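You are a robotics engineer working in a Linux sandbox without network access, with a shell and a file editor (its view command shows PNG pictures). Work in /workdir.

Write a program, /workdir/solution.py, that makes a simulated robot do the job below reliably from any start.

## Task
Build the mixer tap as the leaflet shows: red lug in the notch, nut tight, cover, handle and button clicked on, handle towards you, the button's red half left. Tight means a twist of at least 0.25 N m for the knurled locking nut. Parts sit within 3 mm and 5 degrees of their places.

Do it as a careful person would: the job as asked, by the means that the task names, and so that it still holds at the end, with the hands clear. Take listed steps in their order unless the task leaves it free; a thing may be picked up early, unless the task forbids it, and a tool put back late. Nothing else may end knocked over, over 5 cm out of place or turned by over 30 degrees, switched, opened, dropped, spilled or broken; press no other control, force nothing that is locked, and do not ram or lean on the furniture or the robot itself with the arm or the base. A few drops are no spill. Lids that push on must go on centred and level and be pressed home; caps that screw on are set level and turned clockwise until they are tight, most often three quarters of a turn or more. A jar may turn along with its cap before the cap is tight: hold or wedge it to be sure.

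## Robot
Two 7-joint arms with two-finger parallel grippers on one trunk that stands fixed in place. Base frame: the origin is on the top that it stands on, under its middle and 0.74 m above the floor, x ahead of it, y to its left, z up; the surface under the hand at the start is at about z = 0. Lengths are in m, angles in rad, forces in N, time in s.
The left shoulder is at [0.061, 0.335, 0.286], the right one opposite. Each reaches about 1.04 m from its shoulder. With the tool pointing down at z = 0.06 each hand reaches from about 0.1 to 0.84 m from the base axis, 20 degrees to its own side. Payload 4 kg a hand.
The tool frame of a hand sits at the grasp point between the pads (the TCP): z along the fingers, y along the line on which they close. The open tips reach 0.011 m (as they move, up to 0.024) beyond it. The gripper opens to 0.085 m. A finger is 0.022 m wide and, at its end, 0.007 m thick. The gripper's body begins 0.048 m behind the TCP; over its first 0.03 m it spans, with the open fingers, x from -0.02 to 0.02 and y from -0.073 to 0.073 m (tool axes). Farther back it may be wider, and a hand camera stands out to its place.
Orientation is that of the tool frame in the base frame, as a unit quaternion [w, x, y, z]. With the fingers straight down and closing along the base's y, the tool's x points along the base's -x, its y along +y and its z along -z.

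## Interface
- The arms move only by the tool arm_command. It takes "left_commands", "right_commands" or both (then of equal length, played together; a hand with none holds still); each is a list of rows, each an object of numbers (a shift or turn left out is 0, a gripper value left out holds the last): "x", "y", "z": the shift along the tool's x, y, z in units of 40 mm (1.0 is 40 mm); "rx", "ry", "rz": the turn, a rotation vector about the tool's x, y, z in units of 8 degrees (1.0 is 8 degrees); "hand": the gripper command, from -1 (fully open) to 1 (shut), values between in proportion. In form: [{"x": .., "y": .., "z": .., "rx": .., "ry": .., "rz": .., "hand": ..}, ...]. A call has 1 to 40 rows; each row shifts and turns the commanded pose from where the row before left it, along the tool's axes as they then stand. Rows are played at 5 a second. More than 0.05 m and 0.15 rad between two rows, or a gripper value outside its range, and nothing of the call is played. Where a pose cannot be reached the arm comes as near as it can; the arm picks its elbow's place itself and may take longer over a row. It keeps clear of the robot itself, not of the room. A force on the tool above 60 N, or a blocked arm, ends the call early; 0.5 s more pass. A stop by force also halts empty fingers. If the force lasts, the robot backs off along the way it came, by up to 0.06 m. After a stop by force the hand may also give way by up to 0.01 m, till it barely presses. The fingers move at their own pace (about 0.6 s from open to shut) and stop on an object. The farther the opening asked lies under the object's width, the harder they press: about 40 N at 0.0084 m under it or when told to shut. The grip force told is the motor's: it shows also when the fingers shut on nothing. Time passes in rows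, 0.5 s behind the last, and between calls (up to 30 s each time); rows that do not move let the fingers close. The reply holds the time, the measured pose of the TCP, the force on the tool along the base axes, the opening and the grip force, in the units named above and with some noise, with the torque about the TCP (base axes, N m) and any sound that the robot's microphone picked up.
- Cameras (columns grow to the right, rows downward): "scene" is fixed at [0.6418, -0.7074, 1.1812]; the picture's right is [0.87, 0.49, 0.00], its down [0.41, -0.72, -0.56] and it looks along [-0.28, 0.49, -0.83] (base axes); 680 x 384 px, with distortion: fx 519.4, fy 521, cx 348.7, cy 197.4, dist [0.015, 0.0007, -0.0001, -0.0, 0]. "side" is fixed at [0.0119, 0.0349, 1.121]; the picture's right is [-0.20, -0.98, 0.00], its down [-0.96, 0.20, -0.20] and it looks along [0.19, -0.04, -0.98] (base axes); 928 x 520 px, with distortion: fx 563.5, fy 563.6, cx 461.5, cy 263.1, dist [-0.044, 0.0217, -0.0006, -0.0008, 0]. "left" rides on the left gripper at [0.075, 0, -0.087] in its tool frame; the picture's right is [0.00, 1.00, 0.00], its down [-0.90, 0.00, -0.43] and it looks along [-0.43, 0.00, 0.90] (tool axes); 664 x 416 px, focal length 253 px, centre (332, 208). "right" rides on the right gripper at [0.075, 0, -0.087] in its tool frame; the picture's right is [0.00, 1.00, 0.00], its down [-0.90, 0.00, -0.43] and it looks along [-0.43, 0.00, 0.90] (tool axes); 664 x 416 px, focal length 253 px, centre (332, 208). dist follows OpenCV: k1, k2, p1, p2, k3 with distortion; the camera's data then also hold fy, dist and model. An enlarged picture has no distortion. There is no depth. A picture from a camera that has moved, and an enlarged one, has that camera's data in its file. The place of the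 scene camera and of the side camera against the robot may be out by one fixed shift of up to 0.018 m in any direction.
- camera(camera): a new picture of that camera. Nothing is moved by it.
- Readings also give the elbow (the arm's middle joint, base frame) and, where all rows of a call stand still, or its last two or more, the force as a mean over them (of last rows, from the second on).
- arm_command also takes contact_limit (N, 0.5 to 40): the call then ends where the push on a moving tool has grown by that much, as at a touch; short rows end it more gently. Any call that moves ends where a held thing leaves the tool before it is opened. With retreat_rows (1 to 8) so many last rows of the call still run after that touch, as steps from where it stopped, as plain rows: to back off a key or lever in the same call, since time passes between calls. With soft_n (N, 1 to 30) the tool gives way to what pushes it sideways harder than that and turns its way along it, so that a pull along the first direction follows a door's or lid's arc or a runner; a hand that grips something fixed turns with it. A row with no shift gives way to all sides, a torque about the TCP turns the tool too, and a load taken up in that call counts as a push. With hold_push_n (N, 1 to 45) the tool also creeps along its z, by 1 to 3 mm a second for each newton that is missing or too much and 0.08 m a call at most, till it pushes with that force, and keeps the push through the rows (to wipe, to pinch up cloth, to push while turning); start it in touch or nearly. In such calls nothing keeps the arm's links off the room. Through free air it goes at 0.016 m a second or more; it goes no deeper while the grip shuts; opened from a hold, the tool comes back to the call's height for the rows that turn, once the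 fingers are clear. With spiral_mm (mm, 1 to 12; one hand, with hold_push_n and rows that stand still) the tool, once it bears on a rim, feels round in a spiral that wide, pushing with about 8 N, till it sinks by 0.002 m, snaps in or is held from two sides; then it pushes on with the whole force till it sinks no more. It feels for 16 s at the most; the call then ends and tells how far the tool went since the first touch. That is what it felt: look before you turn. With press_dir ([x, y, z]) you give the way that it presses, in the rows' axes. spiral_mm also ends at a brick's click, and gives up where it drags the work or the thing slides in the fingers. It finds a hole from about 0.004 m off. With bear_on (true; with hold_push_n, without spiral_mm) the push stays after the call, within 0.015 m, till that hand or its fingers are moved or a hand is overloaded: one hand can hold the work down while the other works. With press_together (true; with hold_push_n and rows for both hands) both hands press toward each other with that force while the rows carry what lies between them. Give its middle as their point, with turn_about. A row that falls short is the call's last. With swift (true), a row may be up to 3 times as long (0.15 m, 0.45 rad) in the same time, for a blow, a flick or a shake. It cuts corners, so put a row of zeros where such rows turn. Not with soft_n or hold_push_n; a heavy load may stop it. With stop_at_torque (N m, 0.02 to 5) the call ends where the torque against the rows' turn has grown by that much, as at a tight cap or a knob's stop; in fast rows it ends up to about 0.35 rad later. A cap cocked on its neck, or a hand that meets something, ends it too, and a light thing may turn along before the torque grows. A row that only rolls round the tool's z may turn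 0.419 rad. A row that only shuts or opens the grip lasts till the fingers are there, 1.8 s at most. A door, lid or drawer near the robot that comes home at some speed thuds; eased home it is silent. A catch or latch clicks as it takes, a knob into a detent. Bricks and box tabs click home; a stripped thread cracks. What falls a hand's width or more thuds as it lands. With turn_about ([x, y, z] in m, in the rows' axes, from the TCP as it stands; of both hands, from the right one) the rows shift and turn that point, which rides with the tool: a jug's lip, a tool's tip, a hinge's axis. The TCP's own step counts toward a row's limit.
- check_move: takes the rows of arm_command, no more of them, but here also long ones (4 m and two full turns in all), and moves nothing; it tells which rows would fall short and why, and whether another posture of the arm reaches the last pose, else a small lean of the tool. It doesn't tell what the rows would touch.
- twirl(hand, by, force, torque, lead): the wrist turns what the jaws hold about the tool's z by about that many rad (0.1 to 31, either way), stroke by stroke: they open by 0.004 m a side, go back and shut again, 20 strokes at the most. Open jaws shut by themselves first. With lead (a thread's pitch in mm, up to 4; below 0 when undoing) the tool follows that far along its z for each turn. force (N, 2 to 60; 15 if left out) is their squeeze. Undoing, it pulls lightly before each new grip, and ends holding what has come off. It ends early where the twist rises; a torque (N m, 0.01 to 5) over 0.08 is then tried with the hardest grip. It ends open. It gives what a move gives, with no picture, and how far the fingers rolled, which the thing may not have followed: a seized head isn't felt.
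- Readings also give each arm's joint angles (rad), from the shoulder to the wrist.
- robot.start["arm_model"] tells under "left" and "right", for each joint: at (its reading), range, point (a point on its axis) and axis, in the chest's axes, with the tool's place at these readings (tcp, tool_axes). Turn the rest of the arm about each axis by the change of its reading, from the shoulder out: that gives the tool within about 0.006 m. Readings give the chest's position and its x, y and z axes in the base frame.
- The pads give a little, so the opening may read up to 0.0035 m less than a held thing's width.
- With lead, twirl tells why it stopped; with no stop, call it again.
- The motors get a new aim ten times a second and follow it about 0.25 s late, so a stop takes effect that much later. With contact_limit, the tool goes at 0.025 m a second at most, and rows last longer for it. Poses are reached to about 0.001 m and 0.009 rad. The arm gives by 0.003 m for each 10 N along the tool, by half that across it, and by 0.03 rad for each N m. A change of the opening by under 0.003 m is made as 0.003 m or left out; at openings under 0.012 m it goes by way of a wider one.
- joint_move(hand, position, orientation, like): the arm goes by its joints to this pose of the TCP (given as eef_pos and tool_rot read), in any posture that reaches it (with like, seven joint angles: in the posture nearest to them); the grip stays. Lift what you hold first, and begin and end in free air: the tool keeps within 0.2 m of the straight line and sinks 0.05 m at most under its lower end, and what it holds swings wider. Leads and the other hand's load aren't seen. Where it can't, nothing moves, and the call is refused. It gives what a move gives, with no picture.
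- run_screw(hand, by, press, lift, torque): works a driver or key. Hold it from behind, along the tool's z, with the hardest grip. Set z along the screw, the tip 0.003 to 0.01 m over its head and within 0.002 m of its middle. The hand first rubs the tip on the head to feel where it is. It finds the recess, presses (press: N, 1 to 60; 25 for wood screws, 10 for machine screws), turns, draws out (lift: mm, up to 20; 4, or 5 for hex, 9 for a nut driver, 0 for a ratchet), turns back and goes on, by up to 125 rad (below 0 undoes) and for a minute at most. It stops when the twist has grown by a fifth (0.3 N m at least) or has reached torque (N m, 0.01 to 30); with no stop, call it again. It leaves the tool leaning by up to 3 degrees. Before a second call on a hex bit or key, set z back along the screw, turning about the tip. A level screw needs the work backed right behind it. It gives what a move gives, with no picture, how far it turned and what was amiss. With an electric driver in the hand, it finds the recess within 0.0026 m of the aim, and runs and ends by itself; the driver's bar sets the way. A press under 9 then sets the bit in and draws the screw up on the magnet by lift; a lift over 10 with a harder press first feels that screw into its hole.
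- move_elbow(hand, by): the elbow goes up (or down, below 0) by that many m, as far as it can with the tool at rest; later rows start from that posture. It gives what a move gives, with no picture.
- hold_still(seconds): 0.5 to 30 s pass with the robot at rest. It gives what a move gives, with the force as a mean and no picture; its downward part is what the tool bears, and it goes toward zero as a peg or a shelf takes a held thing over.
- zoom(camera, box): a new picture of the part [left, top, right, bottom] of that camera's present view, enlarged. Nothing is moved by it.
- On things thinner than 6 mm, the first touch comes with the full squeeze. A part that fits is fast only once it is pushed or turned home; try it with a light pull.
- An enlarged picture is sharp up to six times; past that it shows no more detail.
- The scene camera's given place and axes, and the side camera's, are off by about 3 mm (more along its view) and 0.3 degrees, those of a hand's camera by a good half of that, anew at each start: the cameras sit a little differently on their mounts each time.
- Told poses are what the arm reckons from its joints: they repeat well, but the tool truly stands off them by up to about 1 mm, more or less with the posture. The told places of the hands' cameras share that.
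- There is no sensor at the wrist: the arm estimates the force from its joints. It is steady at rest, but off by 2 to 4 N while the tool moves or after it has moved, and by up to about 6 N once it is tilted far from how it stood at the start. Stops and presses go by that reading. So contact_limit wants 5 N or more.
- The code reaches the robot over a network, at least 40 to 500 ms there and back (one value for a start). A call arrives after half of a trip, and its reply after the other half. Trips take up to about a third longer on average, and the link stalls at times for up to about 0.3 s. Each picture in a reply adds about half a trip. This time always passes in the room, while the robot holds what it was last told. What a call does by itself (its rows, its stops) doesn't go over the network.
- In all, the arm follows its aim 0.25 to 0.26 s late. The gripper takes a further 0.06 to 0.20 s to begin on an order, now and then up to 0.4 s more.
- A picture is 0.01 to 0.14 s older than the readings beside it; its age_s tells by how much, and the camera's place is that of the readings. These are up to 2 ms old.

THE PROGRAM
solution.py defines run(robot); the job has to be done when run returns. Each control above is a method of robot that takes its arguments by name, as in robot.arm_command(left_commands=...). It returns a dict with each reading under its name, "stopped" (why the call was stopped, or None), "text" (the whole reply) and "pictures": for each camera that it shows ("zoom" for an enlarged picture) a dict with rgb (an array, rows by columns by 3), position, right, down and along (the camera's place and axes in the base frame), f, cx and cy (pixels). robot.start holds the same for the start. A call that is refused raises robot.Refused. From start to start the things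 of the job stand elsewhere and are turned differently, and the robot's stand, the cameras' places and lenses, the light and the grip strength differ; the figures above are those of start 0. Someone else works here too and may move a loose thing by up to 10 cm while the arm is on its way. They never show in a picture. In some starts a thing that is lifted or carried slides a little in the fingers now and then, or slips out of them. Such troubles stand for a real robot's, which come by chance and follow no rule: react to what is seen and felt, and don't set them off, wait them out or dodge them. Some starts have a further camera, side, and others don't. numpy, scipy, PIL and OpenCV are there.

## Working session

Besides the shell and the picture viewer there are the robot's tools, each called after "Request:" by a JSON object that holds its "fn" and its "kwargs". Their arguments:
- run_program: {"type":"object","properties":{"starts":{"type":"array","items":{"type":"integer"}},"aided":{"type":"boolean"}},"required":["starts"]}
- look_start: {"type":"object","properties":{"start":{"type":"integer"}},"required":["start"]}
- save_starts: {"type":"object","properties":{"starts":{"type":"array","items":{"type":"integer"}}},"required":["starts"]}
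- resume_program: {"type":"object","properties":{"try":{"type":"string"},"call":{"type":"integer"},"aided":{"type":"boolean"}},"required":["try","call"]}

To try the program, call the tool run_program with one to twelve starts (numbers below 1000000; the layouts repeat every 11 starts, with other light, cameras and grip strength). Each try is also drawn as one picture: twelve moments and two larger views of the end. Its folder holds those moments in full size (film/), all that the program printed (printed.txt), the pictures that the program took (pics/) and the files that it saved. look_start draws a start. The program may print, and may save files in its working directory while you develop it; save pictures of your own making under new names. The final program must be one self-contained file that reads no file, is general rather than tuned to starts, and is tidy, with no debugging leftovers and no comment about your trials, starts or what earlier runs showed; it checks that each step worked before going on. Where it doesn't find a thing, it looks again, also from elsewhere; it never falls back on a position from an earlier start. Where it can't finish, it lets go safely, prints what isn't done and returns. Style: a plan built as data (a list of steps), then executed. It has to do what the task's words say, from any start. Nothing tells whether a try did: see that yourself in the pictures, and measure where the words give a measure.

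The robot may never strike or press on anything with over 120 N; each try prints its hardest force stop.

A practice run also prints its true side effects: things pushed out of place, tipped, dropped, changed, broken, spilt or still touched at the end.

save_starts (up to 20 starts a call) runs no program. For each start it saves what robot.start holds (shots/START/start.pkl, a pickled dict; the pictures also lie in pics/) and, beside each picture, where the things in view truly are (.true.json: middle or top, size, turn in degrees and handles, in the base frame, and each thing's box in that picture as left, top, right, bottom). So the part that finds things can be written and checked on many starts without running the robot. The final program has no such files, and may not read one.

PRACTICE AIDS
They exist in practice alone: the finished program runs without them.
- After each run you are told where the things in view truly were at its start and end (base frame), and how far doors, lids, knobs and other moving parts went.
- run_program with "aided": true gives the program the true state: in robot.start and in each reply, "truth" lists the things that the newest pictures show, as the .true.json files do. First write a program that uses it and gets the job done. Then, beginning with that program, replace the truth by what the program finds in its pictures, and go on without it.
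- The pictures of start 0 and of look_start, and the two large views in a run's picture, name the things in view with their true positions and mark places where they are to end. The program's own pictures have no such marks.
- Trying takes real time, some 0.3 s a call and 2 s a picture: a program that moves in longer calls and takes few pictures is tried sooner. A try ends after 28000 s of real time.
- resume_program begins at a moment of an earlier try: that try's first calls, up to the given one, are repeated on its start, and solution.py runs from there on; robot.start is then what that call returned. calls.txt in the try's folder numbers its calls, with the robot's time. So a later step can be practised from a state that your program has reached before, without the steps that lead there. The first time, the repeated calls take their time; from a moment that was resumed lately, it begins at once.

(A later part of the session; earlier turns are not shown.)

```bash
cd /workdir && cat src/30_parts.py src/35_fallen.py
```

```text
# ---------------------------------------------------------------- the parts

def ring(radius, height):
    return circle(radius, height, 24)


def bar(start, end):
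    return np.linspace(start, end, 24)


def mirrored(start, end):
    """A line and its mirror image on the part's other side."""
    return (start, end), (np.multiply(start, (1, -1, 1)), np.multiply(end, (1, -1, 1)))


def rectangle(x, y, height):
    """The sides of a level rectangle, short of its corners."""
    return (*mirrored((-0.85 * x, y, height), (0.85 * x, y, height)),
            *(((end, -0.85 * y, height), (end, 0.85 * y, height)) for end in (x, -x)))


def sectors(middles, reach):
    return tuple(middle + turn for middle in middles for turn in range(-reach, reach + 1, 15))


@dataclass(frozen=True)
class Grip:
    """A way to hold a part; lengths are in mm, angles in degrees."""
    width: float
    tips: float                         # height of the fingers' lowest corner in the part's frame
    turns: tuple = tuple(range(0, 360, 15))
    leans: tuple = (0, 8, 16, 24)       # of the hand about the line of closing, either way
    offset: float = 0                   # of the TCP from the part's axis, along the line of closing
    ahead: float = 0                    # of the TCP from the part's axis, along the part's x
    play: float = 16                    # how much wider the fingers come and go
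    felt: bool = False                  # a thin part: the tips first touch what it lies on
    rolls: bool = False                 # the part may roll between the pads, and the hand's camera can see it
    outline: Outline = None             # what still shows truly, if the fingers hide edges or are mirrored in them

    @property
    def opening(self):
        return (self.width + self.play) * MM

    def poses(self):
        """Tool poses in the part's frame, and the lean of each."""
        turns, leans = grid(np.array(self.turns) * DEG, np.unique(np.outer(self.leans, (-1, 1))) * DEG)
        to_low_corner = 17 * np.sin(leans) * self.felt
        heights = self.tips + (11 - np.abs(to_low_corner)) * np.abs(np.sin(leans))
        return np.array([hands_down(np.array([self.ahead, 0, height]) * MM, turn, lean)
                         @ frame((aside * MM, self.offset * MM, -tip_reach(self.width * MM)))
                         for turn, lean, aside, height in zip(turns, leans, to_low_corner, heights)]), leans


@dataclass(frozen=True, eq=False)
class Kind:
    """How one sort of part looks and is held when it lies in one way; lengths are in mm and in its own frame."""
    name: str
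    radius: float
    height: float
    outline: Outline
    paints: tuple                       # colour tests, each with the points at which it holds
    grip: Grip = None
    steering: Grip = None               # for turning it on the tap, if that isn't done by the same grip
    marks: tuple = ()                   # paints that tell which way the part is turned
    limb: tuple = ()                    # balls that cover what stands out from the round body
    rise: float = 0                     # of its origin above the table
    tip: float = 0                      # degrees by which its x dips
    ground: tuple = ()                  # paints of what it lies on

    @property
    def top(self):
        return np.array([0, 0, self.outline.circles[0][1] * MM])

    @property
    def stance(self):
        return frame(UP * self.rise * MM, spin(1, self.tip * DEG))

    @property
    def limb_balls(self):
        return np.reshape(self.limb, (-1, 4)) * MM


def on_rest(kind, grip):
    """The thin ring as it lies on the rest's two rails, its x along them."""
    beside = np.vstack([bar((-32, y, -REST_HEIGHT), (32, y, -REST_HEIGHT)) for y in (-30, 30)])
    grip = replace(grip, turns=sectors((0, 180), 15))
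    return replace(kind, rise=REST_HEIGHT, grip=grip, ground=((wood, ring(8, 0)), (no_wood, beside)))


REST_HEIGHT = 14
RAILS = Outline(lines=tuple(line for y in (11, 16) for line in mirrored((-45, y, 0), (45, y, 0))))
BLOCK = Outline(lines=rectangle(54.5, 74.5, 30))
BODY = Kind("tap body", 20.6, 118,
            Outline(((19.45, 118, ALL), (18.1, 118, ALL), (17.1, 117, ALL), (20.45, 116.4, ALL), (20.6, 106, NEAR))),
            ((brass, ring(18.8, 118)), (brass, ring(9, 118))))
GASKET = Kind("gasket", 28, 4, Outline(((28, 4, ALL), (22.3, 4, ALL), (21.05, 2.8, ALL), (28, 0, NEAR))),
              ((black, ring(25, 4)),), Grip(6.5, 0, leans=(24, 30), offset=24.5, play=10, felt=True),
              ground=((no_wood, ring(8, 4)),))
PLINTH = Kind("plinth ring", 29, 13, Outline(((26, 13, ALL), (21.1, 13, ALL), (29, 10.1, ALL))),
              ((steel, ring(23.5, 13)),), Grip(58, 1.2), ground=((no_wood, ring(8, 13)),))
SLIDE = Kind("slide ring", 26, 4.5, Outline(((26, 4.5, ALL), (22.3, 4.5, ALL), (21.05, 3.3, ALL), (26, 0, NEAR))),
             ((white, ring(24, 4.5)),), Grip(52, 0, felt=True), ground=((no_wood, ring(8, 4)),))
SPOUT = Kind("spout", 26, 50, Outline(((26.2, 50, ALL), (21.2, 50, ALL)), rods=((8.5, (37, 0, 27), (130, 0, 54.5)),)),
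             ((steel, ring(23.5, 50)),), Grip(52, 20, sectors((0, 180), 30), leans=(0, 10, 20, 30)),
             steering=Grip(21, 30, (0, 180), ahead=85), marks=((steel, bar((45, 0, 33), (130, 0, 57))),),
             limb=(*np.linspace((40, 0, 28, 10), (160, 0, 63, 10), 8), (169, 0, 56, 10), (169, 0, 41, 10)),
             rise=0.5, tip=1)
BARREL = Outline(((12, 54.6, NEAR), (10.8, 55.8, NEAR), (16.5, 40, NEAR), (12, 40, NEAR)),
                 ((16.5, (0, 0, 3), (0, 0, 39)), (12, (0, 0, 41), (0, 0, 54))))
CARTRIDGE = Kind("cartridge", 16.5, 72,
                 Outline(((12, 55, ALL), *BARREL.circles[2:]), BARREL.rods, rectangle(4.45, 4.45, 71.2)),
                 ((white, ring(9, 56)), (blue, ring(14.5, 40))),
                 Grip(9, 57, (0, 90, 180, 270), leans=(0, 12, 24, 36), outline=BARREL),
                 marks=((red, bar((18.2, -3.5, 40), (18.2, 3.5, 40))),))
NUT = Kind("nut", 24.8, 15, Outline(((23.8, 15, ALL), (13, 15, ALL), (24.8, 14, ALL))),
           ((brass, ring(18.5, 15)),), Grip(49.6, 2.5, leans=(0, 10, 20, 30)))
DOME = Kind("dome cover", 28.8, 24.5, Outline(((26.5, 20.5, ALL), (13.4, 24.5, ALL))),
            ((steel, ring(19, 23.5)),), Grip(57.6, 2.5))
LEVER = mirrored((25, 7.15, 18.7), (80, 7.15, 30.7))
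HANDLE = Kind("handle", 20, 28, Outline(((19.5, 20.5, ALL), (4, 27.1, ALL)), lines=LEVER),
              ((steel, ring(12, 22)), (white, ring(1.5, 28))),
              Grip(40, 3.5, sectors((0, 180), 30), leans=(0, 10, 20, 30), rolls=True,
                   outline=Outline(((4, 27.1, ALL), (4, 22, NEAR), (19.1, 21.1, FAR), (20, 0.7, NEAR)),
                                   ((4, (0, 0, 22), (0, 0, 27)),), LEVER)),
              marks=((steel, bar((28, 0, 20), (82, 0, 32))),),
              limb=tuple(np.linspace((28, 0, 16, 8), (82, 0, 28, 8), 5)))
BUTTON = Kind("button", 10, 11.5,
              Outline(((8.3, 11.5, ALL), (10, 9.5, ALL), (10, 0, NEAR)), lines=(((0, -7, 11.5), (0, 7, 11.5)),)),
              ((lambda c: red(c) + blue(c), ring(5, 11.5)),), Grip(20, 1.5, rolls=True),
              marks=((red, bar((3, -6, 11.5), (3, 6, 11.5))), (blue, bar((-3, -6, 11.5), (-3, 6, 11.5)))))
KINDS = (BODY, GASKET, on_rest(GASKET, GASKET.grip), PLINTH, SLIDE, on_rest(SLIDE, Grip(52, -6)),
         SPOUT, replace(SPOUT, rise=5.4, tip=12.3), CARTRIDGE, NUT, DOME, HANDLE, BUTTON)


# ---------------------------------------------------------------- finding the parts in pictures

@dataclass
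class Sighting:
    kind: Kind
    pose: np.ndarray
    score: float
    eye: np.ndarray

    @property
    def top(self):
        return carried(self.pose, self.kind.top)[0]

    def miss(self, points):
        """By how much the line of sight misses the nearest of the points."""
        return np.linalg.norm(np.cross(points - self.eye, unit(self.top - self.eye)), axis=-1).min()


def painted(view, paints, poses):
    """How well the picture's colours agree with the paints, from 0 to 1, for a pose or an array of poses."""
    agreement = 1.0
    for test, points in paints:
        colours = view.colours(carried(poses, points * MM))
        shown = colours[..., 1] > 0
        agreement = agreement * (test(colours) * shown).sum(-1) / np.maximum(shown.sum(-1), len(points) / 3)
    return agreement


def turns_of(view, kind, pose, paints):
    """The pose turned about the vertical in the ways that suit the paints; a mark out of sight faces away."""
    pivot, angles = carried(pose, kind.top)[0], np.arange(0, 360, 3) * DEG
    poses = np.array([frame(pivot) @ turned(angle) @ frame(-pivot) @ pose for angle in angles])
    agreement = painted(view, paints, poses)
    if agreement.max() < 0.15:
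        agreement = poses[:, :2, 0] @ unit((pivot - view.eye)[:2])
    best = np.argsort(-agreement)[:90 if kind.limb else 30]
    return poses[best[agreement[best] >= (0.6 if kind.limb else 0.85) * agreement.max()]]


def lying(view, kind, guess, reach):
    """Fits a part that lies within reach of the guess, turned any way."""
    pose = scan(view, Outline(kind.outline.circles), [guess], reach)
    if kind.marks:
        pose = scan(view, kind.outline, turns_of(view, kind, pose, kind.marks), 2 * MM)
    elif kind.rise:
        pose = frame(pose[:3, 3], scan(view, RAILS, turns_of(view, kind, pose, kind.ground), 7 * MM)[:3, :3])
    rocking = 0.02 if kind.tip else 1e-4
    pose, quality = refine([view], kind.outline, pose, (3 * MM, 3 * MM, 0.3 * MM, rocking, rocking, 0.05))
    paints = kind.paints + kind.ground + (kind.marks if kind.limb else ())
    return Sighting(kind, pose, quality * painted(view, paints, pose), view.eye)


def round_spots(view, kind, count=7):
    """Poses at which a view from above shows circles as large as the kind's first two, with table around them."""
    top = carried(kind.stance, kind.top)[0]
    scale = view.f / (view.eye[2] - top[2]) * MM
    radii = [radius * scale for radius, _, side in kind.outline.circles[:2] if side == ALL]
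    half = int(max(radii)) + 3
    across, down = np.meshgrid(*[np.arange(-half, half + 1.0)] * 2)
    distance, angle = np.hypot(across, down), np.arctan2(down, across)
    band = sum(np.exp(-0.5 * (distance - radius) ** 2) for radius in radii)
    response = sum(cv2.filter2D(view.directions[..., axis], -1, band * wave(2 * angle) / band.sum())
                   for axis, wave in enumerate((np.cos, np.sin)))
    response *= ramp(cv2.blur(view.bare, (220, 220)), 0.03, 0.15)
    for _ in range(count):
        _, strength, _, pixel = cv2.minMaxLoc(response)
        if strength > 0.15:
            yield frame(view.on_level(pixel, top[2]) - top) @ kind.stance
        cv2.circle(response, pixel, 12, 0, -1)


def sightings(view, names):
    found = [lying(view, kind, guess, 2 * MM) for kind in KINDS if kind.name in names
             for guess in round_spots(view, kind)]
    return [sighting for sighting in found if sighting.score > 0.2]


def agreed(found, names):
    """At most one sighting for each entry of names: those that most views agree on, no two on the same spot."""
    groups = []
    for sighting in sorted(found, key=lambda each: -each.score):
        group = next((group for group in groups if group[0].kind is sighting.kind
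                      and np.linalg.norm(group[0].top - sighting.top) < 14 * MM), None)
        if group is None:
            groups.append([sighting])
        elif all(other.eye is not sighting.eye for other in group):
            group.append(sighting)
    names, chosen = list(names), []
    for group in sorted(groups, key=lambda group: -sum(each.score ** 2 for each in group)):
        best = group[0]
        if best.kind.name in names and best.score > 0.35 and all(best.miss(other.top) > 18 * MM for other in chosen):
            names.remove(best.kind.name)
            chosen.append(best)
    return chosen


def sighted(view, kind, guess, reach):
    """Fits an upright part at close range, where its size tells how far away it is."""
    away = unit(carried(guess, kind.top)[0] - view.eye)
    guesses = [frame(away * depth) @ guess for depth in np.arange(-reach, reach, 1.5 * MM)]
    pose = scan(view, kind.outline, guesses, reach, level=False)
    return refine([view], kind.outline, pose, (5 * MM, 5 * MM, 5 * MM, 1e-5, 1e-5, 1e-5))


def gripped(view, kind, expected, tool):
    """Fits a part between the fingers: it may have slid along their pads, or turned on them."""
    grip, axes = kind.grip, tool[:3, :3]
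    outline = grip.outline or kind.outline
    pivot = tool[:3, 3] + axes[:, 2] * (tip_reach(grip.width * MM) - 7 * MM)
    doubt, fits = (2 * MM, 2 * MM, 2 * MM, 0.04 if grip.offset else 0.003, 0.03, 0.03 if grip.rolls else 1e-4), []
    for sag, lean in product((0, -4, 4) if grip.offset else (0,), (0, -3, 3, -7, 7, -12, 12)):
        tipped = twist(np.append([0, 0, 0], axes[:, :2] @ (sag, lean) * DEG)) @ frame(-pivot) @ expected
        guesses = [frame(pivot + unit(pivot - view.eye) * depth * MM) @ tipped for depth in (0, -2, 2, -4, 4, -7, 7)]
        pose = scan(view, replace(outline, lines=()), guesses, 8 * MM, level=False)
        if grip.rolls:
            pose = scan(view, outline, [pose @ turned(angle * DEG) for angle in range(-16, 17, 2)], 0.5 * MM, level=False)
        fits.append(refine([view], outline, pose, doubt, axes=axes))
    fits.append(refine([view], outline, expected, doubt, axes=axes))
    return max(fits, key=lambda fit: fit[1] - 0.6 * apart(fit[0], expected)[1])


def seated(view, kind, expected, reach):
    """Fits a part on the tap's axis, up to reach above its place, where it may also hang aslant or on the rim."""
    tube = np.append(expected[:2, 3], [BODY.height * MM, 20.5 * MM])
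    level = [raised(expected, height) for height in np.arange(-3 * MM, reach, 1.5 * MM)]
    aslant = [guess @ twist((0, 0, 0, *turn)) for guess in level[3::2] for turn in circle(9 * DEG, count=8)]
    hooked = [raised(expected, tube[2] - tube[3] * np.tan(slope) - expected[2, 3]) @ twist((0, 0, 0, *turn))
              for slope in np.array([14, 19, 24, 29]) * DEG for turn in circle(slope, count=24)]
    fits = []
    for guesses in level[:8], level + aslant, hooked:
        pose = scan(view, Outline(kind.outline.circles), guesses, (0.7 + 1.5 * (guesses is hooked)) * MM, tube=tube)
        if kind.marks:
            pose = scan(view, kind.outline, turns_of(view, kind, pose, kind.marks), 0.5 * MM, tube=tube)
        rocking, aside = 0.01 + tilt(pose) / 4, (0.3 + 2 * tilt(pose)) * MM
        fits.append(refine([view], kind.outline, pose, (aside, aside, 2 * MM, rocking, rocking, 0.05), tube))
        if fits[0][1] > 0.5:
            break
    return max(fits, key=lambda fit: fit[1])


def swivelled(view, kind, expected):
    """Fits the heading of a part of which only the limb shows."""
    outline = replace(kind.outline, circles=())
    pose = scan(view, outline, [expected @ turned(angle) for angle in np.arange(0, 360, 0.5) * DEG], 0.2 * MM)
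    return pose, refine([view], outline, pose, (MM, MM, MM, 0.01, 0.01, 0.01))[1]


# ---------------------------------------------------------------- parts that fell

@dataclass(frozen=True)
class Waist(Grip):
    """A grip from any side, with the pads on the part at the height of tips."""
    leans: tuple = tuple(range(0, 181, 5))

    def poses(self):
        """Tool poses in the part's frame, and how far each has the part from the pads' best spot, in mm."""
        turns, leans, aside, depth = grid(np.array(self.turns) * DEG, np.unique(np.outer(self.leans, (-1, 1))) * DEG,
                                          (-7, 0, 7), (3.5, 8))
        shifts = np.column_stack([aside, np.full(len(aside), self.offset), depth - tip_reach(self.width * MM) / MM])
        tools = hands_down(np.array([self.ahead, 0, self.tips]) * MM, turns, leans)
        tools[:, :3, 3] += (tools[:, :3, :3] @ shifts[..., None])[..., 0] * MM
        return tools, np.hypot(aside, 8 - depth)


@dataclass(frozen=True)
class Solid:
    """How a part looks, and where it can be held, whichever way up it lies."""
    colour: object
    outline: Outline
    waists: tuple
    reversible: bool = False

    @cached_property
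    def skin(self):
        """Points on the faces of the round body."""
        corners = np.array(self.outline.profile) * MM
        faces = zip(corners, np.roll(corners, -1, axis=0))
        return np.vstack([circle(*point, 24) for start, end in faces if start[0] or end[0]
                          for point in np.linspace(start, end, int(np.linalg.norm(end - start) / (3.5 * MM)) + 2)[1:-1]])

    @cached_property
    def corners(self):
        return np.vstack([circle(*corner, 36) for corner in self.outline.profile] + list(self.outline.lines)) * MM

    def coloured(self, view, pose):
        """The share of the faces in sight that show the part's colour, or mirror the table's."""
        shown = self.skin[~self.outline.hides(self.skin, carried(np.linalg.inv(pose), view.eye)[0])]
        return painted(view, ((lambda c: np.minimum(self.colour(c) + table(c), 1), shown / MM),), pose)

    def landings(self, tools, hand):
        """For tool poses in the part's frame: the part's least tilted poses on the table that leave room for the hand."""
        slopes = np.arange(0, 181, 3)[:, None] * DEG
        ups = np.cos(slopes) * UP + np.sin(slopes) * unit(-tools[:, None, :3, 2] * [1, 1, 0] + [1e-9, 0, 0])
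        spheres = carried_balls(tools, hand)
        hand_low = (ups @ np.swapaxes(spheres[..., :3], 1, 2) - TABLE_MARGIN * hand[:, 3]).min(-1)
        part_low = (ups @ self.corners[::3].T).min(-1)
        first = np.arange(len(tools)), np.argmax(hand_low > part_low - 5 * MM, axis=1)
        rotations = Rotation.from_rotvec(unit(np.cross(ups[first], UP)) * slopes[first[1]]).as_matrix()
        return np.array([frame(-UP * low, rotation) for low, rotation in zip(np.minimum(hand_low, part_low)[first], rotations)])


def flat_ring(radius, height):
    return Outline.of_body((22.3, 0), (radius, 0), (radius, height), (22.3, height), (21.05, height - 1.2), (21.05, 1.2))


SOLIDS = {
    GASKET.name: Solid(black, flat_ring(28, 4), (Waist(6.5, 2, leans=(0, 15, 30, 45), offset=24.5, play=10, felt=True),),
                       reversible=True),
    PLINTH.name: Solid(steel, Outline.of_body((22.3, 0), (29, 0), (29, 10.1), (26, 13), (21.1, 13), (21.1, 1.2)),
                       (Waist(58, 5),)),
    SLIDE.name: Solid(white, flat_ring(26, 4.5), (Waist(52, 2.5, felt=True),), reversible=True),
    SPOUT.name: Solid(steel, Outline.of_body((22.3, 0), (26.2, 0), (26.2, 50), (21.2, 50), (21.2, 1.2),
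                                             rods=SPOUT.outline.rods), (Waist(52, 25),)),
    CARTRIDGE.name: Solid(lambda c: blue(c) + white(c) + red(c),
                          Outline.of_body((0, 0), (16.5, 0), (16.5, 40), (12, 40), (12, 55), (5.3, 55.8), (5.3, 72), (0, 72)),
                          (Waist(33, 24, leans=tuple(range(0, 136, 5))), Waist(24, 49, leans=tuple(range(0, 61, 5))))),
    NUT.name: Solid(yellow, Outline.of_body((21.7, 0), (24.8, 0), (24.8, 14), (23.8, 15), (13, 15), (13, 12), (21, 12)),
                    (Waist(49.6, 7),)),
    DOME.name: Solid(steel, Outline.of_body((26.9, 0), (28.8, 0), (28.8, 18), (26.5, 20.5), (13.4, 24.5), (13.4, 15.5),
                                            (25.5, 15.5), (25.5, 1.4)), (Waist(57.6, 8),)),
    HANDLE.name: Solid(steel, Outline.of_body((0, 0), (19.8, 0), (19.8, 20.5), (4, 22), (4, 27.5), (0, 27.5),
                                              lines=LEVER + mirrored((26, 7, 14.3), (87, 7, 27.6)) + rectangle(4.7, 4.7, 0)),
                       (Waist(40, 10),)),
    BUTTON.name: Solid(lambda c: black(c) + red(c) + blue(c),
                       Outline.of_body((5.6, 0), (10, 0), (10, 9.5), (8.3, 11.5), (0, 11.5), (0, 8), (4.5, 8), (4.5, 1)),
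                       (Waist(20, 5),)),
}
SPOT_REACH = 28 * MM
LOOSE_FIT = (3 * MM, 3 * MM, 3 * MM, 0.15, 0.15, 0.15)
EVERY_WAY_UP = [frame(rotation=spin(2, turn) @ spin(1, slope)) for slope in np.arange(0, 181, 15) * DEG
                for turn in np.linspace(0, 2 * np.pi, max(1, round(24 * np.sin(slope))), endpoint=False)]


def vote(views, outline, guess, pivot, shifts, tube):
    """The guess, moved by the shift for which the views show most of its edges, and its score."""
    score = 0
    for view in views:
        _, pixels, normals, count = view.trace(outline, guess, tube)
        moves = view.project(pivot + shifts) - view.project(pivot)
        span = int(np.abs(moves).max()) + 2
        score = score + view.sample(view.agreement(pixels, normals, span), moves + span) - 0.15 * count
    return score.max(), frame(shifts.reshape(-1, 3)[score.argmax()]) @ guess


def rough_poses(views, solid, spot, levels, tube):
    """Poses of the round body near the spot, the likeliest first, with its lowest point near one of the levels."""
    hub = Outline.of_body(*solid.outline.profile)
    step = np.linalg.norm(spot - views[0].eye) / views[0].f
    across = np.arange(-SPOT_REACH, SPOT_REACH, step)
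    shifts = np.stack(np.meshgrid(across, across, np.arange(-5 * MM, 6 * MM, max(2 * step, 2 * MM))), axis=-1)
    votes = []
    for way_up, level in product(EVERY_WAY_UP, levels):
        centred = way_up @ frame(-solid.skin.mean(0))
        pivot = np.append(spot[:2], level + 2 * MM - carried(centred, solid.skin)[:, 2].min())
        if centred[2, 2] > -0.01 or not solid.reversible:
            votes.append(vote(views, hub, frame(pivot) @ centred, pivot, shifts.reshape(len(across), -1, 3), tube))
    distinct = []
    for _, pose in sorted(votes, key=lambda each: -each[0]):
        if all(pose[:3, 2] @ other[:3, 2] < 0.92 or apart(pose, other)[0] > 10 * step for other in distinct):
            distinct.append(pose)
            yield refine(views, hub, pose, LOOSE_FIT, tube)[0]


def tumbled(views, kind, spot, levels, tube, pillars):
    """Fits a part that lies any way up near the spot, above the table and outside the pillars."""
    solid, size = SOLIDS[kind.name], np.hypot(kind.radius, kind.height / 2) * MM
    coarse, finer = ([view.shrunk(min(1, pixels / size * np.linalg.norm(spot - view.eye) / view.f)) for view in views]
                     for pixels in (26, 52))
    limb, best = replace(solid.outline, circles=solid.outline.circles[:1]), (0, None, 0)
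    for pose in islice(rough_poses(coarse, solid, spot, levels, tube), 24 if kind.limb else 12):
        if kind.limb:
            pose = max((vote(coarse, limb, pose @ turned(angle), pose[:3, 3], np.zeros((1, 1, 3)), tube)
                        for angle in np.arange(0, 360, 3) * DEG), key=lambda each: each[0])[1]
        for scale in coarse, finer, views:
            pose, quality = refine(scale, solid.outline, pose, LOOSE_FIT, tube)
        traces = [view.trace(solid.outline, pose, tube) for view in views]
        met, count = quality * sum(len(trace[0]) for trace in traces), max(sum(trace[3] for trace in traces), 120)
        inside = gaps(balls(carried(pose, solid.skin), 0), pillars) < -2 * MM
        if (met - 0.2 * count > best[0] and inside.mean() < 0.25 and carried(pose, solid.corners)[:, 2].min() > -4 * MM
                and np.mean([solid.coloured(view, pose) for view in views]) > 0.45):
            best = (met - 0.2 * count, pose, met / count)
    return best[1:]
```

```bash
cd /workdir && cat src/40_arm.py src/50_room.py src/60_mover.py
```

```text
# ---------------------------------------------------------------- arms

CAMERA = frame((0.075, 0, -0.087), np.column_stack([(0, 1, 0), (-0.903, 0, -0.4297), (-0.4297, 0, 0.903)]))
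CAMERA_F, CAMERA_SIZE = 252.7, np.array([664, 416])
FULL_OPENING = 0.085
NO_BALLS = np.zeros((0, 4))
SWIVELS = np.array([0.0, 0.45, -0.45, 0.9, -0.9])


def tip_reach(opening):
    """How far the finger tips stand beyond the TCP; they swing forward as they close."""
    return np.sqrt(0.0575 ** 2 - (opening / 2 - 0.0055) ** 2) - 0.033


def balls(places, radius):
    places = np.asarray(places, float)
    return np.concatenate([places, np.broadcast_to(radius, places.shape[:-1])[..., None]], axis=-1)


def carried_balls(pose, local):
    return balls(carried(pose, local[:, :3]), local[:, 3])


def hand_balls(opening):
    """Balls (x, y, z, radius) in the tool frame that cover the fingers, the camera and the wrist."""
    tip, pad = tip_reach(opening) / MM, opening / 2 / MM
    finger = [(x, pad + 3.5, tip - back, 4) for x in (-7, 0, 7) for back in (4, 13)]
    finger += [(0, pad + 10, tip - 29, 11), (0, pad + 14, tip - 47, 15), (0, 43 + pad / 4, -63, 20), (0, 18, -66, 20)]
    rest = [(0, 0, -100, 40), (0, 0, -140, 46), (0, 0, -195, 46), (0, 0, -250, 48), (0, 0, -310, 55),
            (75, 0, -87, 27), (58, 22, -150, 28), (58, -22, -150, 28)]
    return np.vstack([finger, np.multiply(finger, (1, -1, 1, 1)), rest]) * MM


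class Arm:
    """One arm: its kinematics, its moves and its camera."""

    def __init__(self, robot, name, readings):
        self.robot, self.name, self.readings = robot, name, readings
        self.aim, self.mount, self.tap = self.pose, np.zeros(6), None
        self.loaded, self.cargo, self.clicks = False, NO_BALLS, 0
        self.gain = colour_gain(robot.start["pictures"][name]["rgb"], np.ones(3))
        model = robot.start["arm_model"][name]
        points, axes = np.array(model["point"] + [model["tcp"]]), unit(np.array(model["axis"]))
        for joint, angle in enumerate(model["at"]):
            undo = Rotation.from_rotvec(-angle * axes[joint])
            points[joint + 1:] = undo.apply(points[joint + 1:] - points[joint]) + points[joint]
            axes[joint + 1:] = axes[joint + 1:] @ undo.as_matrix().T
        self.signs, self.range = np.round(axes.sum(1)), np.array(model["range"])
        self.shoulder = np.append(points[0, :2], points[1, 2]) + readings["chest position"]
        self.lengths = np.diff(points[[1, 3, 5, 7], 2])

    def reading(self, name):
        return np.array(self.readings[f"{self.name}_{name}"], float)

    @property
    def pose(self):
        return frame(self.reading("eef_pos"), Rotation.from_quat(np.roll(self.reading("tool_rot"), -1)).as_matrix())

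    @property
    def opening(self):
        return float(self.reading("gripper_width"))

    @property
    def joints(self):
        return self.reading("joint angles")

    def chain(self, joints):
        """Elbow, wrist and tool pose for joint angles."""
        angles, rotation, place, places = joints * self.signs, np.eye(3), self.shoulder, []
        for link, length in enumerate(self.lengths):
            rotation = rotation @ spin(2, angles[..., 2 * link]) @ spin(1, angles[..., 2 * link + 1])
            place = place + length * rotation[..., 2]
            places.append(place)
        tool = np.zeros(place.shape[:-1] + (4, 4))
        tool[..., :3, :3], tool[..., :3, 3], tool[..., 3, 3] = rotation @ spin(2, angles[..., 6] + np.pi), place, 1
        return places[0], places[1], tool

    def link_balls(self, joints):
        """Balls (x, y, z, radius) along the upper arm and the forearm."""
        elbow, wrist, _ = self.chain(joints)
        places = [self.shoulder + (elbow - self.shoulder) * share for share in (0.4, 0.6, 0.8, 1)]
        places += [elbow + (wrist - elbow) * share for share in (0.25, 0.5, 0.75)]
        return balls(np.stack(places, axis=-2), 0.06)

    def all_balls(self, joints):
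        hand = carried_balls(self.chain(joints)[2], np.vstack([hand_balls(self.opening), self.cargo]))
        return np.concatenate([self.link_balls(joints), hand], axis=-2)

    def solve(self, poses, swivel):
        """Joint angles for poses at a swivel of the upper arm, and how far they stay from the joints' ends."""
        upper, fore, hand = self.lengths
        x, y, z = np.moveaxis(poses[..., :3, 3] - hand * poses[..., :3, 2] - self.shoulder, -1, 0)
        bend = np.arccos(np.clip((x * x + y * y + z * z - upper ** 2 - fore ** 2) / (2 * upper * fore), -1, 1))
        out, along = fore * np.sin(bend), upper + fore * np.cos(bend)
        square = x * x + y * y - (out * np.sin(swivel)) ** 2
        ahead = np.sqrt(np.maximum(square, 0))
        pan = wrapped(np.arctan2(y, x) - np.arctan2(out * np.sin(swivel), ahead))
        lift = np.arctan2(ahead, z) - np.arctan2(out * np.cos(swivel), along)
        forearm = spin(2, pan) @ spin(1, lift) @ spin(2, swivel) @ spin(1, bend)
        rest = np.swapaxes(forearm, -1, -2) @ poses[..., :3, :3] @ spin(2, np.pi)
        side = np.where(rest[..., 0, 2] < 0, -1, 1)
        joints = self.signs * np.stack(np.broadcast_arrays(
            pan, lift, swivel, bend, np.arctan2(side * rest[..., 1, 2], side * rest[..., 0, 2]),
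            side * np.arccos(np.clip(rest[..., 2, 2], -1, 1)),
            np.arctan2(side * rest[..., 2, 1], -side * rest[..., 2, 0])), axis=-1)
        slack = np.minimum(joints - self.range[:, 0], self.range[:, 1] - joints).min(-1)
        return joints, np.where(square > 0, np.minimum(slack, bend - 0.25), -1)

    def overhead(self, poses, height):
        """The poses raised to the height, and drawn towards the shoulder where they would be out of reach."""
        lifted = at_least(poses, height)
        wrist = lifted[..., :3, 3] - self.lengths[2] * lifted[..., :3, 2] - self.shoulder
        reach = np.sqrt(np.maximum((self.lengths[:2].sum() - 0.02) ** 2 - wrist[..., 2:] ** 2, 0))
        beyond = np.linalg.norm(wrist[..., :2], axis=-1, keepdims=True) - reach
        lifted[..., :2, 3] -= unit(wrist[..., :2]) * np.clip(beyond, 0, 0.1)
        return lifted

    def call(self, control, **arguments):
        reply = getattr(self.robot, control)(**arguments)
        self.readings.update(reply)
        self.clicks += any(word in str(reply.get("heard")) for word in ("snap", "click"))
        if self.loaded and "left the tool" in (reply["stopped"] or ""):
            self.aim = self.pose
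            raise Dropped("the part slipped out of the fingers")
        return reply

    @staticmethod
    def rows(start, goal, step, angle_step=0.14):
        """Rows of arm_command that lead from the start straight to the goal."""
        distance, angle = apart(start, goal)
        count = max(1, int(np.ceil(max(distance / step, angle / angle_step))))
        turn = Rotation.from_matrix(start[:3, :3].T @ goal[:3, :3]).as_rotvec() / count
        shift = start[:3, :3].T @ (goal[:3, 3] - start[:3, 3]) / count
        return [dict(zip(("x", "y", "z", "rx", "ry", "rz"),
                         np.append(Rotation.from_rotvec(-row * turn).apply(shift) / 0.04, turn / (8 * DEG)).tolist()))
                for row in range(count)]

    def play(self, rows, **options):
        return self.call("arm_command", **{f"{self.name}_commands": rows}, **options)

    def line(self, goal, step=0.035, **options):
        """Moves straight to the goal; returns why the move stopped early, or None."""
        step = max(step, apart(self.aim, goal)[0] / 39.5)
        stopped = self.play(self.rows(self.aim, goal, step), **options)["stopped"]
        distance, angle = apart(self.pose, goal)
        short = not options and (distance > 4 * MM or angle > 2 * DEG)
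        self.aim = self.pose if stopped or short else goal
        return stopped or ("the arm fell short" if short else None)

    def move(self, goal, **options):
        stopped = self.line(goal, **options)
        if stopped:
            raise Setback(stopped)

    def follow(self, poses):
        """Passes through the poses without a halt."""
        rows = [row for start, goal in zip([self.aim, *poses], poses) for row in self.rows(start, goal, 0.03)]
        for first in range(0, len(rows), 40):
            stopped = self.play(rows[first:first + 40])["stopped"]
            if stopped:
                self.aim = self.pose
                raise Setback(stopped)
        self.aim = poses[-1]

    def check(self, poses):
        """The robot's verdict on the straight ways from pose to pose."""
        rows = [row for start, goal in zip([self.aim, *poses], poses) for row in self.rows(start, goal, 4, 7)]
        return self.robot.check_move(**{f"{self.name}_commands": rows})["text"]

    def settle(self, goal):
        """Goes to the goal and takes out the error that the readings show."""
        self.move(goal, step=0.02)
        for _ in range(2):
            distance, angle = apart(self.pose, goal)
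            if distance < 0.8 * MM and angle < 0.6 * DEG:
                break
            self.line(halfway(self.aim, goal @ np.linalg.inv(self.pose) @ self.aim))

    def swing(self, goal, joints):
        """Goes to the goal by the joints; tells whether the robot took the order."""
        quaternion = np.roll(Rotation.from_matrix(goal[:3, :3]).as_quat(), 1)
        try:
            stopped = self.call("joint_move", hand=self.name, position=goal[:3, 3].tolist(),
                                orientation=quaternion.tolist(), like=np.asarray(joints).tolist())["stopped"]
        except self.robot.Refused:
            return False
        self.aim = self.pose if stopped else goal
        return True

    def feel_round(self, force):
        """Presses down in a small spiral, till what the hand holds sinks in."""
        self.play([{"z": 0.0}] * 2, hold_push_n=force, spiral_mm=4, press_dir=(-self.aim[2, :3]).tolist())
        self.aim = self.pose

    def twirl(self, angle, pitch, torque):
        """Screws on what is between the fingers; returns why that ended, or None if it keeps turning."""
        stopped = None
        while angle > 0 and not stopped:
            stopped = self.call("twirl", hand=self.name, by=15, lead=pitch, torque=torque)["stopped"]
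            self.aim, angle = self.pose, angle - 15
        return stopped

    def set_opening(self, opening):
        self.play([{"hand": float(np.clip(1 - 2 * opening / FULL_OPENING, -1, 1))}])

    def picture(self):
        picture = self.robot.camera(camera=self.name)["pictures"][self.name]
        self.gain = colour_gain(picture["rgb"], self.gain)
        return View.of(picture, self.mount, self.gain)

    def enlarged(self, middle, half):
        middle = np.clip(middle, half, CAMERA_SIZE - half)
        box = np.round(np.append(middle - half, middle + half)).astype(int).tolist()
        return View.of(self.robot.zoom(camera=self.name, box=box)["pictures"]["zoom"], self.mount, self.gain)

    def tiles(self):
        """Enlarged pictures that together cover the view above the fingers' joints."""
        return [self.enlarged(CAMERA_SIZE * middle, CAMERA_SIZE * 0.175)
                for middle in product((0.175, 0.5, 0.825), (0.175, 0.5))]

    def zoom(self, point, radius):
        """An enlarged picture of the ball of this radius around the point."""
        local = np.linalg.solve(self.pose @ CAMERA, np.append(point, 1))[:3]
        middle = CAMERA_SIZE / 2 + CAMERA_F * local[:2] / local[2]
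        half = CAMERA_SIZE / 2 * np.clip(CAMERA_F * radius * np.linalg.norm(local) / local[2] ** 2 / 208, 1 / 6, 1)
        return self.enlarged(middle, half)


# ---------------------------------------------------------------- the room, and routes through it

def pillar(place, radius, low, high, direction=0.0, reach=(0.0, 0.0)):
    """An upright cylinder; reach draws it out along and across the direction, into a box with round corners."""
    return [place[0], place[1], (low + high) / 2, radius, (high - low) / 2, direction, *reach]


def pillars_of(spheres):
    spheres = np.reshape(spheres, (-1, 4))
    return np.column_stack([spheres, 0.8 * spheres[:, 3], np.zeros((len(spheres), 3))])


TABLE_MARGIN = 1.25     # balls of the hand keep this many radii above the table
MAST = np.array([pillar((0, 0), 0.05, 0, 0.08), pillar((-0.1, 0), 0.07, 0.76, 0.9),
                 pillar((-0.016, 0), 0.012, 0.075, 0.11, reach=(0.076, 0.016))]
                + [pillar((-0.266 * (z - 0.1), 0), 0.027, z - 0.02, z + 0.02) for z in np.arange(0.12, 0.74, 0.04)])


def beside(places, obstacle):
    """How far the places are from a pillar, seen from above."""
    x, y, _, radius, _, direction, length, width = obstacle
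    local = (places[..., :2] - (x, y)) @ spin(2, direction)[:2, :2]
    return np.hypot(np.maximum(np.abs(local[..., 0]) - length, 0), np.maximum(np.abs(local[..., 1]) - width, 0)) - radius


def gaps(spheres, pillars):
    """The clearance of each ball from the nearest pillar."""
    nearest = np.full(spheres.shape[:-1], np.inf)
    for obstacle in pillars:
        aside, above = beside(spheres, obstacle), np.abs(spheres[..., 2] - obstacle[2]) - obstacle[4]
        outside = np.hypot(np.maximum(aside, 0), np.maximum(above, 0))
        nearest = np.minimum(nearest, outside + np.minimum(np.maximum(aside, above), 0))
    return nearest - spheres[..., 3]


def crowding(spheres, clearances, margin=0.008):
    """A cost for balls that come near something; it is about 1 for each that touches."""
    return (np.maximum(1 - clearances / (margin + 0.5 * spheres[..., 3]), 0) ** 2).sum(-1)


def hindrance(spheres, pillars, margin=0.008):
    clearances = gaps(spheres, pillars)
    return np.where(clearances.min(-1) > -2 * MM, crowding(spheres, clearances, margin), np.inf)


class Room:
    """How high unknown things may stand: wherever a camera saw bare table, its line of sight was free."""
    CELL, CORNER, SHAPE = 5 * MM, np.array([-0.4, -0.85]), (260, 360)
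    LEVELS = np.array([0.0, 0.02, 0.04, 0.07, 0.11, 0.16, 0.22])

    def __init__(self):
        self.cells = self.CORNER + self.CELL * np.moveaxis(np.indices(self.SHAPE), 0, -1)
        self.free = np.zeros(self.LEVELS.shape + self.SHAPE, bool)
        self.known = np.zeros(self.SHAPE, bool)
        self.distances = np.zeros(self.free.shape, np.float32)

    def add(self, view):
        bare = cv2.morphologyEx((view.bare > 0.5).astype(np.uint8), cv2.MORPH_OPEN, np.ones((3, 3)))
        for index, level in enumerate(self.LEVELS):
            self.free[index:] |= view.sample(bare, view.project(balls(self.cells, level))) > 0

    def leave_out(self, pillars):
        """Works out the distances to unknown things, which are all but these."""
        for obstacle in pillars:
            self.known |= beside(self.cells, obstacle) < 12 * MM
        for index, free in enumerate(self.free):
            self.distances[index] = self.CELL * cv2.distanceTransform(np.uint8(self.known | free), cv2.DIST_L2, 3)

    def cell(self, places):
        return np.clip(np.round((places[..., :2] - self.CORNER) / self.CELL).astype(int), 0, np.array(self.SHAPE) - 1)

    def gaps(self, spheres):
        cell = self.cell(spheres)
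        level = np.maximum(np.searchsorted(self.LEVELS, spheres[..., 2] - 0.7 * spheres[..., 3]) - 1, 0)
        return self.distances[level, cell[..., 0], cell[..., 1]] - spheres[..., 3]

    def doubt(self, spheres):
        """A cost for balls in or near space that was never seen to be free; high up, only walls can be there."""
        near = np.clip(1 - self.gaps(spheres) / (0.008 + 0.5 * spheres[..., 3]), 0, 2) ** 2
        return (near * np.where(spheres[..., 2] > 0.28, 0.03, 0.25)).sum(-1)


@dataclass
class Route:
    """Tool poses that one arm can pass through in straight lines, and its joint angles there."""
    arm: Arm
    poses: np.ndarray
    joints: np.ndarray
    cost: float
    choice: object


def routes(arm, poses, hand, pillars, room, bias=0.0, cargo=NO_BALLS, start=None):
    """Rates choices of pose sequences (choices by poses by 4 by 4); returns the feasible ones, best first."""
    start = arm.joints if start is None else start
    joints, slack = (np.stack(values) for values in zip(*(arm.solve(poses, swivel) for swivel in SWIVELS)))
    feasible = (slack.min(-1) > 0.04) & (np.abs(np.diff(joints, axis=2)).max((2, 3), initial=0) < 2)
    cost = np.where(feasible, 4 * np.maximum(0.35 - slack.min(-1), 0) + 0.8 * SWIVELS[:, None] ** 2 + bias, np.inf)
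    cost += 0.06 * np.abs(joints[:, :, 0] - start).max(-1)
    cost[feasible] += hindrance(arm.link_balls(joints[feasible]), pillars).max(-1, initial=0)
    joints, cost = joints[cost.argmin(0), np.arange(len(poses))], cost.min(0)
    feasible = np.isfinite(cost)
    spheres = carried_balls(poses[feasible], np.vstack([hand, cargo]))
    cost[feasible] += (hindrance(spheres, pillars) + room.doubt(spheres)).max(-1, initial=0)
    cost[feasible] += np.where((spheres[..., 2] < spheres[..., 3] - 5 * MM).any((1, 2)), np.inf, 0)
    if len(cargo):
        swings = arm.chain(np.linspace(start, joints[feasible, 0], 16, axis=1))[2]
        cost[feasible] += hindrance(carried_balls(swings, cargo), pillars, margin=0.03).max(-1, initial=0)
    return [Route(arm, poses[choice], joints[choice], cost[choice], choice)
            for choice in np.argsort(cost) if np.isfinite(cost[choice])]


# ---------------------------------------------------------------- moving about

CARRY_HEIGHT, PARK_HEIGHT = 0.29, 0.37
YAWS = np.arange(0, 360, 15) * DEG


class Mover:
    """Takes either arm to a place, with the other one out of its way."""

    def __init__(self, robot):
        self.robot, readings = robot, dict(robot.start)
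        self.arms = [Arm(robot, name, readings) for name in ("left", "right")]
        self.worker, self.room = self.arms[0], Room()
        self.frame_parts = np.vstack([MAST] + [
            [pillar(arm.shoulder, 0.05, 0, 0.2), pillar(arm.shoulder, 0.065, 0.2, 0.34),
             pillar(arm.shoulder - [0.025, 0, 0], 0.04, 0, 0.12)] for arm in self.arms])
        for arm in self.arms:
            self.room.add(View.of(robot.start["pictures"][arm.name], arm.mount, arm.gain))
        self.room.leave_out(self.frame_parts)

    def other(self, arm):
        return self.arms[arm is self.arms[0]]

    def rise(self, arm, height=CARRY_HEIGHT):
        for _ in range(2):
            if arm.aim[2, 3] < height - 0.005:
                arm.line(arm.overhead(arm.aim, height), step=0.025)

    def make_way(self, arm, joints):
        """Parks the other arm if it is near this one at any of these joint angles."""
        spheres = arm.all_balls(joints)
        idle, busy = self.other(arm), pillars_of(spheres[spheres[..., 3] > 5 * MM])
        if gaps(idle.all_balls(idle.joints), busy).min() > 0.05:
            return
        self.rise(idle)
        radius, azimuth, turn = grid((0.17, 0.23, 0.3), np.arange(-120, 121, 20) * DEG, YAWS[::3])
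        places = idle.shoulder * [1, 1, 0] + np.column_stack([radius * np.cos(azimuth), radius * np.sin(azimuth),
                                                              np.full(len(radius), PARK_HEIGHT)])
        poses, hand = hands_down(places, azimuth + turn)[:, None], hand_balls(idle.opening)
        nearness = hindrance(carried_balls(poses[:, 0], hand), busy, margin=0.1)
        for route in routes(idle, poses, hand, np.vstack([self.frame_parts, busy]), self.room, nearness)[:12]:
            if idle.swing(route.poses[0], route.joints[0]):
                return

    def go(self, route):
        """Swings the arm to the route's first pose; tells whether it is there and can go on from there."""
        arm = route.arm
        self.rise(arm)
        self.make_way(arm, np.vstack([np.linspace(arm.joints, route.joints[0], 6)[1:], route.joints[1:]]))
        if "no clear posture" in arm.check(route.poses[-1:]) or not arm.swing(route.poses[0], route.joints[0]):
            return False
        return apart(arm.pose, route.poses[0])[0] < 0.005 and "fall short" not in arm.check(route.poses)

    def take(self, choices):
        """Follows the first of the routes that the robot accepts up to its first pose."""
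        for route in sorted(choices, key=lambda choice: choice.cost)[:30]:
            if self.go(route):
                self.worker = route.arm
                return route
        raise Setback("no way there is clear")
```

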